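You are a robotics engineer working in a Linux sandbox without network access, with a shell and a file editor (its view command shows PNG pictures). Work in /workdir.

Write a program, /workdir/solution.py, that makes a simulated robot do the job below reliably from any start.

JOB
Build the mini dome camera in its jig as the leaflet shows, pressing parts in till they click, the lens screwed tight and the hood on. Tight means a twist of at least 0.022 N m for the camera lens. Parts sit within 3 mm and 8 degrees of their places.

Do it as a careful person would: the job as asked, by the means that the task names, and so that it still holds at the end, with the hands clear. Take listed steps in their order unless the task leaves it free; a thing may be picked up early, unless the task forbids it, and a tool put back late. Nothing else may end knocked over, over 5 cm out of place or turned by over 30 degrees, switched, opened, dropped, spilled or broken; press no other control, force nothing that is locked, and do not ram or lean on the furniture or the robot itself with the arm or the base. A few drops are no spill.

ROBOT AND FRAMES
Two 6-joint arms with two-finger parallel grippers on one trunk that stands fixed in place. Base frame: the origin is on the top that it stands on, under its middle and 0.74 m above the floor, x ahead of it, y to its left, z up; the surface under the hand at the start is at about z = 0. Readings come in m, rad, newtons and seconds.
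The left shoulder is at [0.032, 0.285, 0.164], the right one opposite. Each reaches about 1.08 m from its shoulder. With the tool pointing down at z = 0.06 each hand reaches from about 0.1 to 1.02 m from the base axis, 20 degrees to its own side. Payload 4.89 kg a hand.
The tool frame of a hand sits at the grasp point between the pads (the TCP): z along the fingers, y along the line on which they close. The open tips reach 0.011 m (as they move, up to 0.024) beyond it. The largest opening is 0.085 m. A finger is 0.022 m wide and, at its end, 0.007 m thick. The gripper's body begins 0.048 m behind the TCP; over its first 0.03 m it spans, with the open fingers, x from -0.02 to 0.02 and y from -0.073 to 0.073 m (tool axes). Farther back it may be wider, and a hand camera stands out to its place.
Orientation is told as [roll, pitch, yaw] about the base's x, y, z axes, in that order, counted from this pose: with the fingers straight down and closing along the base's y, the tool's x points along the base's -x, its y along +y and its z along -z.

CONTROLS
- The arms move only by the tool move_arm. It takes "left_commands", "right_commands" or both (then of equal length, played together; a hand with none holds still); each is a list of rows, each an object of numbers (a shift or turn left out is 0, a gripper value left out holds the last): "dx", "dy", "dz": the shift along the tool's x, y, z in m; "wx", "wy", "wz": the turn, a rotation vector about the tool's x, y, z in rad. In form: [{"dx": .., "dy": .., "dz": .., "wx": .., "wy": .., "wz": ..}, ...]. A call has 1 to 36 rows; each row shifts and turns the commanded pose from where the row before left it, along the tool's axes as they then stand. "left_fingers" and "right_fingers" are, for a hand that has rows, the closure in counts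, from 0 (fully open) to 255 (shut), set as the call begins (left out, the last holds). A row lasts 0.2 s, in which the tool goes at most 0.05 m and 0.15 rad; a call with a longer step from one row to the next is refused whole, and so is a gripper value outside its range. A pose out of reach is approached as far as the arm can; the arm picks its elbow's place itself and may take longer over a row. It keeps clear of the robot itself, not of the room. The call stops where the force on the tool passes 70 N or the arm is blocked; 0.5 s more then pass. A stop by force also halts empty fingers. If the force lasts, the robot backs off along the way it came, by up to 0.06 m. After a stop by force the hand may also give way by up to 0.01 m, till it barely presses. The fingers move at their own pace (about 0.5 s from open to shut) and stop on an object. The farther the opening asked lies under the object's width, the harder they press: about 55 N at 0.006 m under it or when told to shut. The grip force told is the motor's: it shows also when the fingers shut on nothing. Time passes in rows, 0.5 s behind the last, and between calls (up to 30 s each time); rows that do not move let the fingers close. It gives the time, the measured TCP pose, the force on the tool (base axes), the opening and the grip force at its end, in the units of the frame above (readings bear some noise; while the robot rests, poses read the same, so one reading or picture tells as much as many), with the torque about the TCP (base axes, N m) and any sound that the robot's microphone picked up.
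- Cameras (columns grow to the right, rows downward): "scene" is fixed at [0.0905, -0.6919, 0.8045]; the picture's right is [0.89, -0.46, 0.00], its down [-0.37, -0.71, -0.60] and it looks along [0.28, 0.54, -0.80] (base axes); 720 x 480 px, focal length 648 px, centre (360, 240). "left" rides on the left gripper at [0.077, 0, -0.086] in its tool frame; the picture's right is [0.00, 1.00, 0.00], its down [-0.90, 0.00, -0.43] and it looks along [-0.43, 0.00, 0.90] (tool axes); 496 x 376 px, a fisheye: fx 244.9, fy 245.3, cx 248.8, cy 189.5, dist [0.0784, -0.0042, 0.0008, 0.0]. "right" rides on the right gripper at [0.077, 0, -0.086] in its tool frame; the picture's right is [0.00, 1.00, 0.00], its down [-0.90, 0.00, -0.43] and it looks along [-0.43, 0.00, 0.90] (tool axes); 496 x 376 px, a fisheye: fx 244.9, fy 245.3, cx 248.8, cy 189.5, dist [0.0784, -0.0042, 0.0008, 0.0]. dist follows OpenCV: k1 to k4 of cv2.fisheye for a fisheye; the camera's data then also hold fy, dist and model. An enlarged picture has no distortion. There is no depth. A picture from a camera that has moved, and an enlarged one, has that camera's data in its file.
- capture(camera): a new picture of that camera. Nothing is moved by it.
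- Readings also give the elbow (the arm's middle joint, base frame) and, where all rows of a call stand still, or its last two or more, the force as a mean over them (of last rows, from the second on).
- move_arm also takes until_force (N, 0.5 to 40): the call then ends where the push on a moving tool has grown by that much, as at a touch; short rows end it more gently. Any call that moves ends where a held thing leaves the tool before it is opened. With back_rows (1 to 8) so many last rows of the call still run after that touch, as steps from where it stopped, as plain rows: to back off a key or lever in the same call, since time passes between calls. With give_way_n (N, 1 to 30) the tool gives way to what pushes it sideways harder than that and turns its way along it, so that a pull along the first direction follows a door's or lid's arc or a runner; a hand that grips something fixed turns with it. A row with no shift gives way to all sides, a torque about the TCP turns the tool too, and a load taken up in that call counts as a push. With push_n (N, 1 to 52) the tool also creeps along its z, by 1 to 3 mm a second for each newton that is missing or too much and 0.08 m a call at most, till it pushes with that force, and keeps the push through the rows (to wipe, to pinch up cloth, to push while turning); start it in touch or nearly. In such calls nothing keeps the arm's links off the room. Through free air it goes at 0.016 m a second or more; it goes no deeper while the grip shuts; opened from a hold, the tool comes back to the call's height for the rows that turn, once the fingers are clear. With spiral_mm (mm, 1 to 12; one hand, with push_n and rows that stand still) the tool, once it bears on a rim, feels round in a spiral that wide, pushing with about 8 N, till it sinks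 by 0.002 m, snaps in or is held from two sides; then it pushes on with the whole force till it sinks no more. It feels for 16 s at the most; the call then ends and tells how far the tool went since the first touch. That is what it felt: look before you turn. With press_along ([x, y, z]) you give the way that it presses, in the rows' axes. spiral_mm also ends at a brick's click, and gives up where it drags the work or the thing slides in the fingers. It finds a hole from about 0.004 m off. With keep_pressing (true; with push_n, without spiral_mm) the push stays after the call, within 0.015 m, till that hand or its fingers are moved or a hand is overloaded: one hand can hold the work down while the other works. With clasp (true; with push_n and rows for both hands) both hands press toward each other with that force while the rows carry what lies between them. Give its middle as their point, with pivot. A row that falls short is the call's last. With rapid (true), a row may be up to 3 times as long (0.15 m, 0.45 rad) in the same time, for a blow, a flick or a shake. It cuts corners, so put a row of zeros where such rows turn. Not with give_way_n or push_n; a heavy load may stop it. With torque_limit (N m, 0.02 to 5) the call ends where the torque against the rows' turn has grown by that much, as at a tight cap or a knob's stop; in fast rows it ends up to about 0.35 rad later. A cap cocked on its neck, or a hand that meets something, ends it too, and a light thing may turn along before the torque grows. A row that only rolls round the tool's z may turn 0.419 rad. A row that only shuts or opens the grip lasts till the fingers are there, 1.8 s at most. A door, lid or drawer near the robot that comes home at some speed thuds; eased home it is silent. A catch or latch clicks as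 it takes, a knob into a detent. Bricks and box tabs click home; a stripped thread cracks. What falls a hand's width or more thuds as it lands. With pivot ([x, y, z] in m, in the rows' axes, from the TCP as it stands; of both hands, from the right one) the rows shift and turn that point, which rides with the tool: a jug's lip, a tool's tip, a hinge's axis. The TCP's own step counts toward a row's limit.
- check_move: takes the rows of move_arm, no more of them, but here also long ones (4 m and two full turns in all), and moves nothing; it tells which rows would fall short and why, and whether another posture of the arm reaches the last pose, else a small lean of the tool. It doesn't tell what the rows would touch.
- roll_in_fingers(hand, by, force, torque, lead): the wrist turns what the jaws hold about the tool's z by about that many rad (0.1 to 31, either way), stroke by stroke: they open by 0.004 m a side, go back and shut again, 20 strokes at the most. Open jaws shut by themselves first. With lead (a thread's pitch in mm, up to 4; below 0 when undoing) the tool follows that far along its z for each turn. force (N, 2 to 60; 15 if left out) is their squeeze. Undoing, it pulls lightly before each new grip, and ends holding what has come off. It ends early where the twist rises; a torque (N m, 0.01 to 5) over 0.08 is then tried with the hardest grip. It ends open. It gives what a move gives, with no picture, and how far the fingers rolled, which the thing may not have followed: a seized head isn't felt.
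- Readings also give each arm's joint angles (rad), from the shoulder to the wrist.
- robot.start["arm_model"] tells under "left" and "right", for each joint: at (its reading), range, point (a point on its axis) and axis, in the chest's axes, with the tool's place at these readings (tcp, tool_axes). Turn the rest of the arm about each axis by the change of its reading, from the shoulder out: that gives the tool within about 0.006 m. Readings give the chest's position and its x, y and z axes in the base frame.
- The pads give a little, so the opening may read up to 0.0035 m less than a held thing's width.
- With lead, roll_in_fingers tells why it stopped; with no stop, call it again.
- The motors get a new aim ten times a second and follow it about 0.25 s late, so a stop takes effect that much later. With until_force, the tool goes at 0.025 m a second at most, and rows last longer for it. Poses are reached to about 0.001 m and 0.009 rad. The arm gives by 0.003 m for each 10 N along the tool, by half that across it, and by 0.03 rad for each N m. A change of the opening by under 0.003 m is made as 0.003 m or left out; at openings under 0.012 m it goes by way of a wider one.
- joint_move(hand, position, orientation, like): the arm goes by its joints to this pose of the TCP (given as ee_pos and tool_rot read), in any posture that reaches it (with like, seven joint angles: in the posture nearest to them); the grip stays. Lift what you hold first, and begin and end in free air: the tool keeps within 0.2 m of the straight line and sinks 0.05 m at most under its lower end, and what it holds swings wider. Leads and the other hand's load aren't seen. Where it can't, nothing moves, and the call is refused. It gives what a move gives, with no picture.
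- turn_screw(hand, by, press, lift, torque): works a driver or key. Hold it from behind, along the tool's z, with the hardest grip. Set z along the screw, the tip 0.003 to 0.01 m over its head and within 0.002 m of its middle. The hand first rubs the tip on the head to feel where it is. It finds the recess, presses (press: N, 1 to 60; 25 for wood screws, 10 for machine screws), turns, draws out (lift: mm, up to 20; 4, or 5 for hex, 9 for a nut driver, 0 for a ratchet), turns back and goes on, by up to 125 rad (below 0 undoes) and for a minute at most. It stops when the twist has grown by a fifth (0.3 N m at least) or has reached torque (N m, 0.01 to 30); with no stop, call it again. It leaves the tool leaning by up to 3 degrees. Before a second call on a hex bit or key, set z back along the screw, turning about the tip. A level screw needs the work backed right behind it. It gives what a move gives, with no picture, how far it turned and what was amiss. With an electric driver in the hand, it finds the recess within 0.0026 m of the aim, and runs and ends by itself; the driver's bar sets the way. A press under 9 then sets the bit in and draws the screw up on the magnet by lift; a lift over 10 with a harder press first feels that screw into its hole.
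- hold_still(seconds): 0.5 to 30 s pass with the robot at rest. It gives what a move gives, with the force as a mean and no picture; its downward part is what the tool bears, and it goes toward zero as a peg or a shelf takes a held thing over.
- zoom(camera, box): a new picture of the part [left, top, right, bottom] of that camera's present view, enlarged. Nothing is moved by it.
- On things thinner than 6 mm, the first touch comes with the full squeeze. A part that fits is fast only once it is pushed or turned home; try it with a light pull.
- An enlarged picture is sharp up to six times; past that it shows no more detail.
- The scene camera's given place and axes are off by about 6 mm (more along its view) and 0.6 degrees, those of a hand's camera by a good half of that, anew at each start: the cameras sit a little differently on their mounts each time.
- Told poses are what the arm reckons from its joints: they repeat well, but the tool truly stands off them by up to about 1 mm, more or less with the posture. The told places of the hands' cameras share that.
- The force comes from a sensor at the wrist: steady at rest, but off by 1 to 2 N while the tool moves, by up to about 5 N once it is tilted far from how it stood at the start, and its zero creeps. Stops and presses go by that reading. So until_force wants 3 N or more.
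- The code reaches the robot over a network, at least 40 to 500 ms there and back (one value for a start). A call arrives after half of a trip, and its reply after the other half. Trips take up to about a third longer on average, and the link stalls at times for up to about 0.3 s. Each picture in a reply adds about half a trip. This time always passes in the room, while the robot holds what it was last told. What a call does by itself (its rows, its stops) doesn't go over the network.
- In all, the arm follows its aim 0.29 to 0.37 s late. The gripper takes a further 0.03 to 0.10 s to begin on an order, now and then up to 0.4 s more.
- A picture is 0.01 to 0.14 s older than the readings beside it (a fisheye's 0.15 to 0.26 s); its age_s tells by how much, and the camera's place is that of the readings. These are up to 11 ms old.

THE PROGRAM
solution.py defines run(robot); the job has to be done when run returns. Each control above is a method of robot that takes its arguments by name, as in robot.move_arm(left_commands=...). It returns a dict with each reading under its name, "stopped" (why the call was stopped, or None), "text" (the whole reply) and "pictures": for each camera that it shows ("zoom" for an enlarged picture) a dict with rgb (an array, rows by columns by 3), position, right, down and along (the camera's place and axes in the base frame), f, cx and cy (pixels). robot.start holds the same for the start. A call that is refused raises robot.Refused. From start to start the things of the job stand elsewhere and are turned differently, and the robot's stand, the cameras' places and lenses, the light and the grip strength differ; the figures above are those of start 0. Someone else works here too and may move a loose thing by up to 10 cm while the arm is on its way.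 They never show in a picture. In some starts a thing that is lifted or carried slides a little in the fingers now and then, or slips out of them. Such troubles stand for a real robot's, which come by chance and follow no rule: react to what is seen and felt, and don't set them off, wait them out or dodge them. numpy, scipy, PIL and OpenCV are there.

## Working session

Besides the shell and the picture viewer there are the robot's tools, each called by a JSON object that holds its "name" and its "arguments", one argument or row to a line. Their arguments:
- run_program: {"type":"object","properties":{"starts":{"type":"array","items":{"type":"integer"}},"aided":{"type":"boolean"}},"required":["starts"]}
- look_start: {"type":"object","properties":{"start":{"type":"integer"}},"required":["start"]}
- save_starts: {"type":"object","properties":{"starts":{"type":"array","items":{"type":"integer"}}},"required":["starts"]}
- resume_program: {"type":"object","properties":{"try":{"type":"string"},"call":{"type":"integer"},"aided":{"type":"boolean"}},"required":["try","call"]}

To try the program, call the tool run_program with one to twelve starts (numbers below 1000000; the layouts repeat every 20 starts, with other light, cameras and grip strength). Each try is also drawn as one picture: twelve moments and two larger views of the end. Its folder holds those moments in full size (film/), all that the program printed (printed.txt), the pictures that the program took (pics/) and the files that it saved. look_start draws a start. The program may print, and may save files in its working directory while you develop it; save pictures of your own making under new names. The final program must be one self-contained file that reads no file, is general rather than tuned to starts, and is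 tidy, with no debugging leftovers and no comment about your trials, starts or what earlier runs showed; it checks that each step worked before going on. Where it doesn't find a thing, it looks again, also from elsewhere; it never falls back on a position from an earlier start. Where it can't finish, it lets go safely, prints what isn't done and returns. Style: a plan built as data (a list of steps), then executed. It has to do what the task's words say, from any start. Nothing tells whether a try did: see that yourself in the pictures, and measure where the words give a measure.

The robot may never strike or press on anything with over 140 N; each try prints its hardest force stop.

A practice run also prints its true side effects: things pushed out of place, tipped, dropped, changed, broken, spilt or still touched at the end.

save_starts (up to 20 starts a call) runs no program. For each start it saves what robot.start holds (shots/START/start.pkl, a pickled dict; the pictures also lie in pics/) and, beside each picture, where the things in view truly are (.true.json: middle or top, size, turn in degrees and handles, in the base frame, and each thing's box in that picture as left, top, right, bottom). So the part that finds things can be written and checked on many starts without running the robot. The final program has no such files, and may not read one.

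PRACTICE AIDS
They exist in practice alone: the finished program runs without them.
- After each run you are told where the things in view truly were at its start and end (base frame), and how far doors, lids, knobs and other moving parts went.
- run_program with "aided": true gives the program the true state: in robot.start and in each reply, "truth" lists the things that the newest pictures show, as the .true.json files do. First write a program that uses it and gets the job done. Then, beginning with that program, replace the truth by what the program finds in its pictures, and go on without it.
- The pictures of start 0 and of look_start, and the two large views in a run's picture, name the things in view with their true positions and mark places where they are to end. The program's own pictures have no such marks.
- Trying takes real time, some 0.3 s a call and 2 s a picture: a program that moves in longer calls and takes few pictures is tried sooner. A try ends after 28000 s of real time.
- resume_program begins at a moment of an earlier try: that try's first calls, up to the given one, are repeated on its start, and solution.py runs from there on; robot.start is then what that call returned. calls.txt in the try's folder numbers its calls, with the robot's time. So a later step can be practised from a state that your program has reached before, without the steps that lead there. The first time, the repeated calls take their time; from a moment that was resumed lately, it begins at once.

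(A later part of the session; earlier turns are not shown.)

```bash
cd /workdir/runs/017_start5; grep -v "held off" log.txt | cut -c1-170
```

```text
  #328 795s move r 16 {'until_force': 3} p[294.0, -70.2, 107.8] F[-0.5, -0.4, 0.6] Tz0.02 w16.8 g27 || heard: pop | stopped in row 12 (right hand): touch
   Z {'base': (0, 16, 0), 'pan r': (26, 42, 0), 'eyeba': (32, 47, 0), 'image': (55, 64, 1), 'lamp ': (61, 64, 0), 'lens': (68, 76, 1)}
LIFT after touch
  #329 797s move r 5 {} p[294.1, -70.3, 109.7] F[-0.1, -0.8, -0.7] Tz0.0 w16.8 g28 
   Z {'base': (0, 16, 0), 'pan r': (26, 42, 0), 'eyeba': (32, 47, 0), 'image': (57, 66, 1), 'lamp ': (62, 66, 1), 'lens': (70, 78, 1)}
  #330 798s move r 5 {} p[294.0, -70.6, 111.6] F[0.1, -0.5, -0.6] Tz0.0 w16.8 g28 
   Z {'base': (0, 16, 0), 'pan r': (26, 42, 0), 'eyeba': (32, 47, 0), 'image': (59, 68, 1), 'lamp ': (64, 68, 1), 'lens': (71, 80, 1)}
  #331 800s move r 5 {} p[294.4, -70.3, 113.6] F[-0.3, -0.6, -1.1] Tz0.01 w16.8 g28 
   Z {'base': (0, 16, 0), 'pan r': (26, 42, 0), 'eyeba': (32, 47, 0), 'image': (61, 69, 1), 'lamp ': (66, 70, 1), 'lens': (73, 82, 1)}
  #332 802s move r 16 {'until_force': 3} p[294.3, -70.2, 108.9] F[-0.1, -0.7, 1.0] Tz0.02 w16.8 g27 || stopped in row 8 (right hand): touch
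   Z {'base': (0, 16, 0), 'pan r': (26, 42, 0), 'eyeba': (32, 47, 0), 'image': (56, 65, 1), 'lamp ': (62, 65, 1), 'lens': (69, 77, 1)}
OPEN
  #333 804s move r 3 {'fingers': 180} p[294.3, -70.2, 108.8] F[-0.5, -1.0, -0.1] Tz0.01 w25.7 g0 
   Z {'base': (0, 16, 0), 'pan r': (26, 42, 0), 'eyeba': (32, 47, 0), 'image': (56, 65, 0), 'lamp ': (62, 65, 0), 'lens': (69, 77, 0)}
  #334 805s move r 3 {'fingers': 225} p[293.9, -70.9, 109.0] F[-0.2, -0.6, 0.3] Tz0.02 w16.8 g27 
LIFT after regrip
  #335 807s move r 5 {} p[294.0, -70.8, 110.4] F[0.0, -0.4, 0.2] Tz0.02 w16.8 g27 
   Z {'base': (0, 16, 0), 'pan r': (26, 42, 0), 'eyeba': (32, 47, 0), 'image': (58, 66, 0), 'lamp ': (63, 66, 0), 'lens': (70, 78, 0)}
  #336 809s move r 5 {} p[293.8, -70.6, 112.2] F[-0.5, -0.8, 0.1] Tz0.01 w16.8 g27 
   Z {'base': (0, 16, 0), 'pan r': (26, 42, 0), 'eyeba': (32, 47, 0), 'image': (60, 68, 0), 'lamp ': (65, 68, 0), 'lens': (72, 80, 0)}
  #337 811s move r 5 {} p[293.8, -70.8, 114.4] F[-0.6, -0.6, -0.7] Tz0.0 w16.8 g28 
   Z {'base': (0, 16, 0), 'pan r': (26, 42, 0), 'eyeba': (32, 47, 0), 'image': (62, 70, 0), 'lamp ': (67, 70, 0), 'lens': (74, 82, 0)}
  #338 813s move r 16 {'until_force': 3} p[294.0, -70.6, 108.9] F[-0.7, -0.6, 0.7] Tz0.03 w16.8 g27 || stopped in row 8 (right hand): touch
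   Z {'base': (0, 16, 0), 'pan r': (26, 42, 0), 'eyeba': (32, 47, 0), 'image': (56, 65, 0), 'lamp ': (62, 65, 0), 'lens': (69, 77, 0)}
TURN
  #339 814s move r 1 {} p[294.1, -70.5, 108.8] F[-0.5, -1.1, 3.5] Tz0.02 w16.8 g27 
  #340 816s move r 9 {} p[293.9, -70.0, 108.9] F[0.1, -0.5, 3.1] Tz0.01 w16.8 g27 
  #341 819s move r 9 {} p[293.7, -70.1, 109.0] F[1.7, 1.7, 2.7] Tz0.01 w16.8 g27 
  #342 822s move r 9 {} p[294.3, -70.1, 109.0] F[1.0, 1.7, 2.4] Tz-0.01 w16.8 g28 
LIFT after turn
  #343 823s move r 5 {} p[294.0, -70.6, 109.7] F[0.6, 1.1, -0.7] Tz-0.03 w16.8 g28 
   Z {'base': (0, 16, 0), 'pan r': (26, 42, 1), 'eyeba': (32, 47, 1), 'image': (57, 66, 2), 'lamp ': (62, 66, 2), 'lens': (69, 78, 2)}
  #344 825s move r 5 {} p[293.9, -70.2, 111.5] F[-0.3, 0.9, -1.3] Tz-0.01 w16.8 g27 
   Z {'base': (0, 16, 0), 'pan r': (26, 42, 0), 'eyeba': (32, 47, 0), 'image': (59, 68, 2), 'lamp ': (64, 68, 2), 'lens': (71, 79, 2)}
  #345 827s move r 5 {} p[293.5, -70.6, 113.9] F[-0.5, -0.5, -0.5] Tz0.0 w16.8 g27 
   Z {'base': (0, 16, 0), 'pan r': (26, 42, 0), 'eyeba': (32, 47, 0), 'image': (61, 70, 2), 'lamp ': (66, 70, 2), 'lens': (73, 82, 2)}
  #346 828s move r 16 {'until_force': 3} p[293.9, -70.3, 112.6] F[-0.1, -0.4, 0.2] Tz0.01 w16.8 g27 || stopped in row 4 (right hand): touch
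   Z {'base': (0, 16, 0), 'pan r': (26, 42, 0), 'eyeba': (32, 47, 0), 'image': (60, 69, 2), 'lamp ': (65, 69, 2), 'lens': (72, 81, 2)}
OPEN
  #347 830s move r 3 {'fingers': 180} p[293.8, -70.3, 112.5] F[-0.4, -0.8, -0.1] Tz0.0 w25.7 g0 
   Z {'base': (0, 16, 0), 'pan r': (26, 42, 0), 'eyeba': (32, 47, 0), 'image': (56, 65, 0), 'lamp ': (62, 65, 0), 'lens': (69, 77, 0)}
```

```bash
cd /workdir; wc -l dev/*.py; cat dev/a_geometry.py dev/b_kit.py
```

```text
   196 dev/a_geometry.py
   146 dev/b_kit.py
     4 dev/build.py
   263 dev/c_view.py
   170 dev/d_arms.py
    12 dev/data.py
   178 dev/e_bench.py
    43 dev/exp.py
   206 dev/f_grips.py
   114 dev/fit_all.py
    23 dev/fit_base.py
    47 dev/fitdims.py
   194 dev/g_job.py
    46 dev/lib0.py
    29 dev/meas.py
    11 dev/meas2.py
    10 dev/ov.py
    23 dev/r.py
    42 dev/tail_collect.py
    64 dev/tail_dev.py
    22 dev/tail_reach.py
    15 dev/test_cal.py
    30 dev/test_plan.py
    32 dev/test_survey.py
    29 dev/tools.py
  1949 total
"""Builds the mini dome camera in its jig, as its leaflet shows."""
from dataclasses import dataclass
from functools import cache, cached_property
from itertools import product

import cv2
import numpy as np
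from numpy.lib.stride_tricks import sliding_window_view
from scipy.optimize import least_squares
from scipy.spatial import ConvexHull, cKDTree
from scipy.spatial.transform import Rotation

MM = 0.001
X, Y, Z = np.eye(3)


# ---------------------------------------------------------------- poses (4 x 4 matrices)

def turn(vector):
    return Rotation.from_rotvec(vector).as_matrix()


def pose(position=(0, 0, 0), rotation=np.eye(3)):
    result = np.eye(4)
    result[:3, :3], result[:3, 3] = rotation, position
    return result


def spin(angle, axis=Z):
    return pose(rotation=turn(angle * np.asarray(axis)))


def inverse(a):
    return pose(-a[:3, :3].T @ a[:3, 3], a[:3, :3].T)


def apply(a, points):
    return np.asarray(points) @ a[:3, :3].T + a[:3, 3]


def unit(v):
    return v / (np.linalg.norm(v, axis=-1, keepdims=True) + 1e-12)


def turn_between(a, b):
    """The rotation vector, in base axes, that turns pose a into pose b."""
    return Rotation.from_matrix(b[:3, :3] @ a[:3, :3].T).as_rotvec()


def distance(a, b):
    return float(np.linalg.norm(a[:3, 3] - b[:3, 3]))


def angle_between(u, v):
    return float(np.arccos(np.clip(unit(u) @ unit(v), -1, 1)))


def shortest_turn(u, v):
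    """The rotation matrix that takes direction u to direction v the shortest way."""
    axis = np.cross(u, v)
    if np.linalg.norm(axis) < 1e-9:
        axis = np.cross(u, X if abs(u[0]) < 0.9 else Y)
    return turn(unit(axis) * angle_between(u, v))


def nudged(a, step):
    """Pose a, shifted by step[:3] and turned about its own origin by step[3:], in base axes."""
    return pose(a[:3, 3] + step[:3], turn(step[3:]) @ a[:3, :3])


def shifted(a, offset):
    return pose(a[:3, 3] + offset, a[:3, :3])


# ---------------------------------------------------------------- shapes (drawn in mm)

def circle(radius, z, at=(0, 0), count=48):
    angles = np.arange(count) * 2 * np.pi / count
    return np.stack([at[0] + radius * np.cos(angles), at[1] + radius * np.sin(angles), np.full(count, z)], 1)


def rectangle(length, width, z, at=(0, 0)):
    corners = np.array([[1, 1], [-1, 1], [-1, -1], [1, -1]]) * [length / 2, width / 2] + at
    return np.c_[corners, np.full(4, z)]


def loft(loops, paint, place=np.eye(4)):
    """A solid skinned over loops that run up its outside; paint names one colour, or one a band."""
    paints = [paint] * len(loops) if isinstance(paint, str) else paint
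    return apply(place, np.array(loops, float)) * MM, paints


def lathe(profile, paint, at=(0, 0), count=48, place=np.eye(4)):
    return loft([circle(r, z, at, count) for r, z in profile], paint, place)


def block(length, width, low, high, paint, at=(0, 0), place=np.eye(4)):
    sizes = [(0, 0, low), (length, width, low), (length, width, high), (0, 0, high)]
    return loft([rectangle(*size, at) for size in sizes], paint, place)


def rod(radius, low, high, paint, at=(0, 0), count=24, place=np.eye(4)):
    return lathe([(0, low), (radius, low), (radius, high), (0, high)], paint, at, count, place)


def tube(outer, inner, low, high, paint, at=(0, 0), count=48):
    return lathe([(inner, low), (outer, low), (outer, high), (inner, high)], paint, at, count)


def frame(outer, inner, low, high, paint, at=(0, 0)):
    sizes = [(*inner, low), (*outer, low), (*outer, high), (*inner, high)]
    return loft([rectangle(*size, at) for size in sizes], paint)


class Shape:
    """Solids as four-sided faces, with the edges between them and a cloud of surface points."""

    def __init__(self, *solids):
        quads, paints, edges, sides = [], [], [], []
        for loops, paint in solids:
            onward = np.roll(loops, -1, 1)
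            above = np.roll(loops, -1, 0)
            number = len(paints) + np.arange(loops.size // 3).reshape(loops.shape[:2])
            quads.append(np.stack([loops, onward, np.roll(onward, -1, 0), above], 2).reshape(-1, 4, 3))
            paints += list(np.repeat(paint, loops.shape[1]))
            for end, axis in ((onward, 0), (above, 1)):
                edges.append(np.stack([loops, end], 2).reshape(-1, 2, 3))
                sides.append(np.stack([number, np.roll(number, 1, axis)], 2).reshape(-1, 2))
        quads, paints, edges, sides = np.vstack(quads), np.array(paints), np.vstack(edges), np.vstack(sides)
        normals = np.cross(quads[:, 2] - quads[:, 0], quads[:, 3] - quads[:, 1])
        areas = np.linalg.norm(normals, axis=1) / 2
        real = areas > 1e-11
        keep = real[sides].all(1) & (np.linalg.norm(edges[:, 1] - edges[:, 0], axis=1) > 1e-6)
        self.edges, self.sides = edges[keep], (np.cumsum(real) - 1)[sides[keep]]
        self.quads, self.paints, self.areas, self.normals = quads[real], paints[real], areas[real], unit(normals[real])
        one, other = self.sides.T
        self.crease = ((self.normals[one] * self.normals[other]).sum(1) < 0.8) | (self.paints[one] != self.paints[other])
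        corners = self.quads.reshape(-1, 3)
        self.middle = (corners.min(0) + corners.max(0)) / 2
        self.radius = np.linalg.norm(corners - self.middle, axis=1).max()
        self.corners = np.unique(corners.round(5), axis=0)

    def scatter(self, count):
        """Evenly strewn surface points, and the face that each lies on."""
        order = np.arange(count) + 0.5
        faces = np.searchsorted(np.cumsum(self.areas), order / count * self.areas.sum())
        u, v = (order * 0.7548777 % 1)[:, None], (order * 0.5698403 % 1)[:, None]
        a, b, c, d = self.quads[faces].transpose(1, 0, 2)
        return (a + u * (b - a)) * (1 - v) + (d + u * (c - d)) * v, faces

    def cloud(self, spacing=1.5 * MM):
        points = np.vstack([self.corners, self.scatter(int(2 * self.areas.sum() / spacing ** 2))[0]])
        return points[np.unique(np.round(points / spacing), axis=0, return_index=True)[1]]

    def faces_toward(self, place, eye):
        local = apply(inverse(place), eye)
        return ((local - self.quads[:, 0]) * self.normals).sum(1) > 0


def in_sight(points, eye, bodies):
    """Which of the points the eye sees past the bodies, given as (shape, pose) pairs."""
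    seen = np.ones(len(points), bool)
    rays = unit(points - eye).astype(np.float32)
    ranges = np.linalg.norm(points - eye, axis=1)
    for shape, place in bodies:
        middle = apply(place, shape.middle) - eye
        near = np.flatnonzero(seen & (np.linalg.norm(np.cross(rays, middle), axis=1) < shape.radius))
        if not len(near):
            continue
        front = shape.faces_toward(place, eye)
        quads = apply(place, shape.quads[front]) - eye
        normals = shape.normals[front] @ place[:3, :3].T
        walls = unit(np.cross(quads, np.roll(quads, -1, 1))).astype(np.float32)
        within = rays[near] @ walls[:, 0].T <= 1e-6
        for side in (1, 2, 3):
            within &= rays[near] @ walls[:, side].T <= 1e-6
        ray, face = np.nonzero(within)
        ray = near[ray]
        slope = np.minimum((rays[ray] * normals[face]).sum(1), -1e-6)
        depth = (quads[face, 0] * normals[face]).sum(1) / slope
        seen[ray[(ranges[ray] - depth) * -slope > 0.12 * MM]] = False
    return seen


def outline(shape, place, eye, spacing):
    """Points, in the shape's frame, along its creases and its silhouette, with their directions."""
    front = shape.faces_toward(place, eye)[shape.sides]
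    edges = shape.edges[(front[:, 0] != front[:, 1]) | (shape.crease & front.any(1))]
    spans = edges[:, 1] - edges[:, 0]
    sight = unit(apply(inverse(place), eye) - edges[:, 0])
    lengths = np.linalg.norm(np.cross(spans, sight), axis=1)
    ends = np.cumsum(lengths)
    marks = np.arange(spacing / 2, ends[-1], spacing)
    which = np.searchsorted(ends, marks)
    share = (ends[which] - marks) / lengths[which]
    return edges[which, 1] - share[:, None] * spans[which], unit(spans[which])


# ---------------------------------------------------------------- the kit (mm; each part stands on z = 0 as it is fitted)

def can(radius, height, paint):
    profile = [(0, 0), (radius - 0.7, 0), (radius, 0.7), (radius, height - 0.5), (radius - 0.5, height), (0, height)]
    return lathe(profile, paint, count=24)


def tab_and_gland():
    return block(7.3, 11.7, 14, 17.7, "white", (-40, 0)), rod(3.8, 45, 63.6, "dark", place=pose(5 * Z, turn(np.pi / 2 * Y)))


def draw_base():
    dish = [(0, 0), (49.9, 0), (49.9, 9.9), (45.8, 9.9), (45.8, 16.5), (45, 18), (43.2, 18), (42, 14.3), (0, 14.3)]
    post = [(0, 14), (9, 14), (9, 25.1), (8, 26.1), (6, 26.1), (6, 30.1), (4.9, 31), (0, 31)]
    return Shape(tube(55.9, 50.5, 0, 6.1, "cream"), lathe(dish, "white"), lathe(post, "metal", count=24), *tab_and_gland())


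def draw_circuit_board():
    angles = np.radians(np.r_[np.linspace(-168.5, 168.5, 46), 176, -176])
    round_about = np.c_[np.cos(angles), np.sin(angles)]
    rim = np.vstack([41.5 * round_about[:-2], [(-35.2, 6.8), (-35.2, -6.8)]])
    hole = 9.4 * round_about
    plate = [np.c_[loop, np.full(48, z)] for loop, z in ((hole, 0), (rim, 0), (rim, 1.9), (hole, 1.9))]
    slot = [(18.8, 6.6, 1.9), (23, 11, 1.9), (23, 11, 6.9), (20.4, 7.7, 6.9), (18.8, 6.6, 6.1)]
    chips = [(-21, 0, 12, 12), (-19, 18, 10, 6), (4, 17, 8, 4), (18, 6, 5, 8), (18, -18, 8, 10), (0, -17, 5, 5),
             (-20, -17, 6, 8)]
    return Shape(loft(plate, "green"), loft([rectangle(*size, (0, -34)) for size in slot], "cream"),
                 tube(8.5, 6.4, 1.9, 5.9, "cream", (0, 32.9), 24), tube(6.5, 4.4, 1.9, 5.9, "cream", (23.3, 23.3), 24),
                 block(12, 15.8, 1.9, 13.9, "metal", (33.1, 0)),
                 *(block(length, width, 1.9, 2.8, "dark", (x, y)) for x, y, length, width in chips))


def draw_power_module():
    return Shape(block(18, 5.8, 0, 6.3, "dark"), block(19.8, 5.8, 6.3, 17.1, "blue"), block(10.2, 6.4, 8.1, 15.1, "dark"))


def draw_pan_ring():
    solids = [tube(27.1, 6.3, 0, 6, "dark", count=24)]
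    for y in (-21.5, 21.5):
        solids.append(block(13.9, 3, 6, 22.2, "dark", (0, y)))
        for side in (-1, 1):
            levels = [(0, 22.2, 5.15), (3.6, 22.2, 5.15), (3.6, 29.3, 5.15), (2.1, 30.9, 5.9), (0, 30.9, 5.9)]
            solids.append(loft([rectangle(size, 3 * (size > 0), z, (side * x, y)) for size, z, x in levels], "dark"))
    return Shape(*solids)


def draw_eyeball():
    ball = [circle(18.9 * np.cos(a), 19.9 + 18.9 * np.sin(a)) for a in np.linspace(-1.134, 0.491, 9)]
    square = 9 * circle(1, 0) / np.abs(circle(1, 0)).max(1, keepdims=True)
    loops = [circle(0, 0), circle(8, 0), *ball, square + 28.8 * Z, square + 21.8 * Z, circle(0, 21.8)]
    return Shape(loft(loops, "dark"), *(rod(3, 17, 23.3, "metal", count=16, place=pose(19.85 * Z, turn(angle * X)))
                                        for angle in (-np.pi / 2, np.pi / 2)))


def draw_lamp():
    bead = [(0, 4), *((1.75 * np.cos(a), 4.8 + 1.75 * np.sin(a)) for a in np.linspace(-0.47, np.pi / 2, 5))]
    diodes = [lathe(bead, "red", at[:2], 12) for at in circle(12.65, 0, count=12)]
    return Shape(tube(16, 7.95, 0, 4, "red"), *diodes)


def draw_lens():
    profile = [(0, 0), (4.4, 0), (5.3, 0.8), (5.3, 6.1), (8.5, 6.1), (8.5, 15.6), (4.5, 15.6), (0, 15.6)]
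    return Shape(lathe(profile, ["dark"] * 6 + ["glass"] * 2, count=24))


def draw_hood():
    shoulder = [(38.4 + 11.5 * np.cos(a), 20.6 + 11.5 * np.sin(a)) for a in np.linspace(0, 1.1, 4)]
    bubble = [(29.5 * np.cos(a), 47.9 + 29.5 * np.sin(a)) for a in np.linspace(0, np.pi / 2, 7)]
    profile = [(46.5, 0), (49.9, 0), *shoulder, (30.6, 38), (29.5, 37.7), *bubble, (0, 40), (28, 36), (46.5, 22)]
    return Shape(lathe(profile, ["white"] * 6 + ["dark"] + ["glass"] * 9 + ["white"] * 2))


def draw_stands():
    """What is fixed to the kit board, in the frame of the base."""
    holders = [(10, 6.8, 15, 175), (8, 4.7, 15, 235), (8.5, 5.5, 170, -145), (16, 12.4, 10, -210)]
    return Shape(rod(23.8, 0, 10, "cream", (125, 150)), rod(8.2, 10, 12.8, "cream", (125, 150)),
                 rod(11.5, 0, 10, "cream", (105, -180)), frame((26, 13.6), (19.5, 7.6), 0, 4, "cream", (15, 115)),
                 *(block(108, 6, 0, 8, "cream", (125, y)) for y in (260, 310)),
                 *(tube(outer, inner, 0, 4, "cream", (x, y), 24) for outer, inner, x, y in holders))


@dataclass(frozen=True)
class Pinch:
    """Where the pads can meet a part (mm): between which faces, and how far the tips go past the middle."""
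    middle: tuple
    closing: tuple
    width: float
    depth: float


class Part:
    """A part of the kit; symmetry counts the turns about z that leave it the same (0: it is round)."""

    def __init__(self, name, shape, paint, symmetry, seat, pinches=(), either_way_up=False):
        self.name, self.shape, self.paint, self.symmetry, self.pinches = name, shape, paint, symmetry, pinches
        self.seat = pose(MM * np.array(seat))
        self.cloud = shape.cloud()
        self.attitudes = [down for down in self.ways_to_rest() if not either_way_up or down[2] < 0.9]

    def spins(self, steps=24):
        count = self.symmetry or steps
        return [spin(2 * np.pi * number / count) for number in range(count)]

    def ways_to_rest(self):
        """The directions, in the part's frame, that can point down as it rests; upright comes first."""
        faces = ConvexHull(self.shape.corners).equations
        weight = self.shape.scatter(500)[0].mean(0)
        feet = weight - faces[:, :3] * (faces @ np.r_[weight, 1])[:, None]
        steady = faces[(np.c_[feet, np.ones(len(feet))] @ faces.T).max(1) < 0.1 * MM]
        heights, found = -steady @ np.r_[weight, 1], [-Z]
        for down in steady[np.argsort(heights), :3][np.sort(heights) < 3.6 * heights.min()]:
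            if max((turned[:3, :3] @ down @ np.transpose(found)).max() for turned in self.spins()) < np.cos(0.4):
                found.append(down if self.symmetry else np.array([np.hypot(*down[:2]), 0, down[2]]))
        return found


BASE = Part("base", draw_base(), "pale", 1, (0, 0, 0))
RING = Part("sealing ring", Shape(tube(49.85, 46.4, 0, 2.9, "orange")), "orange", 0, (0, 0, 9.9),
            [Pinch((0, 47.5, 1.45), Y, 4.8, 2)], either_way_up=True)
CIRCUIT_BOARD = Part("circuit board", draw_circuit_board(), "green", 1, (0, 0, 14.3),
                     [Pinch((33.1, 0, 10), X, 12, 4.5), Pinch((33.1, 0, 10), Y, 15.8, 3.5)])
MICROPHONE = Part("microphone", Shape(can(3.9, 14, "gold"), rod(3.3, 14, 14.15, "dark", count=12)), "gold", 0,
                  (23.3, 23.3, 16.2), [Pinch((0, 0, 11), Y, 7.9, 3.2), Pinch((0, 0, 3), Y, 7.9, 3.2)])
SPEAKER = Part("speaker", Shape(can(5.9, 13.2, "dark")), "dark", 0, (0, 32.9, 16.2),
               [Pinch((0, 0, 10.2), Y, 11.9, 3.5), Pinch((0, 0, 2.5), Y, 11.9, 3.2)], either_way_up=True)
POWER_MODULE = Part("power module", draw_power_module(), "blue", 2, (0, -34, 16.2),
                    [Pinch((0, 0, 12.5), Y, 6.4, 4), Pinch((0, 0, 2), X, 18, 2.2), Pinch((0, 0, 3), Y, 6.4, 3)])
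PAN_RING = Part("pan ring", draw_pan_ring(), "dark", 2, (0, 0, 26.1),
                [Pinch((0, 0, 18), Y, 46, 8), Pinch((0, 0, 3), X, 54.2, 2.2)])
EYEBALL = Part("eyeball", draw_eyeball(), "dark", 2, (0, 0, 32), [Pinch((0, 0, 19.9), X, 37.8, 7), Pinch((0, 0, 19.9), Y, 46.6, 5)])
SENSOR = Part("image sensor", Shape(block(17, 17, 0, 5.5, "dark"), tube(7.5, 5.85, 5.5, 16.9, "dark", count=24)),
              "dark", 4, (0, 0, 53.8), [Pinch((0, 0, 13.5), Y, 15, 4), Pinch((0, 0, 2.7), Y, 17, 2.2)])
LAMP = Part("lamp ring", draw_lamp(), "red", 12, (0, 0, 60.8), [Pinch((0, 0, 2.2), Y, 32, 1.5)])
LENS = Part("lens", draw_lens(), "dark", 0, (0, 0, 64.6), [Pinch((0, 0, 12), Y, 17, 4), Pinch((0, 0, 2.8), Y, 10.6, 2.6)])
LINER = Part("liner", Shape(tube(26.8, 24.8, 0, 26.8, "dark")), "dark", 0, (0, 0, 32.1),
             [Pinch((0, 0, 20), Y, 53.6, 8), Pinch((0, 0, 5), Y, 53.6, 4)], either_way_up=True)
HOOD = Part("hood", draw_hood(), "pale", 0, (0, 0, 12.8), [Pinch((0, 0, 47.5), Y, 59, 6.5)])
LOOK_ALIKES = ([CIRCUIT_BOARD], [RING], [HOOD], [LAMP], [MICROPHONE], [POWER_MODULE], [LINER, PAN_RING, EYEBALL],
               [SENSOR, LENS, SPEAKER])
BASE_MARKS = Shape(*tab_and_gland())
KIT_BOARD = Shape(block(300, 720, -8, 0, "board", (60, 0)))
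STANDS = draw_stands()
LEAFLET = Shape(block(305, 420, -0.5, 0, "white", (152.5, 0), pose(3.8 * Z, turn(-np.pi / 3 * Y))))
BOARD_TOP = 8 * MM
```

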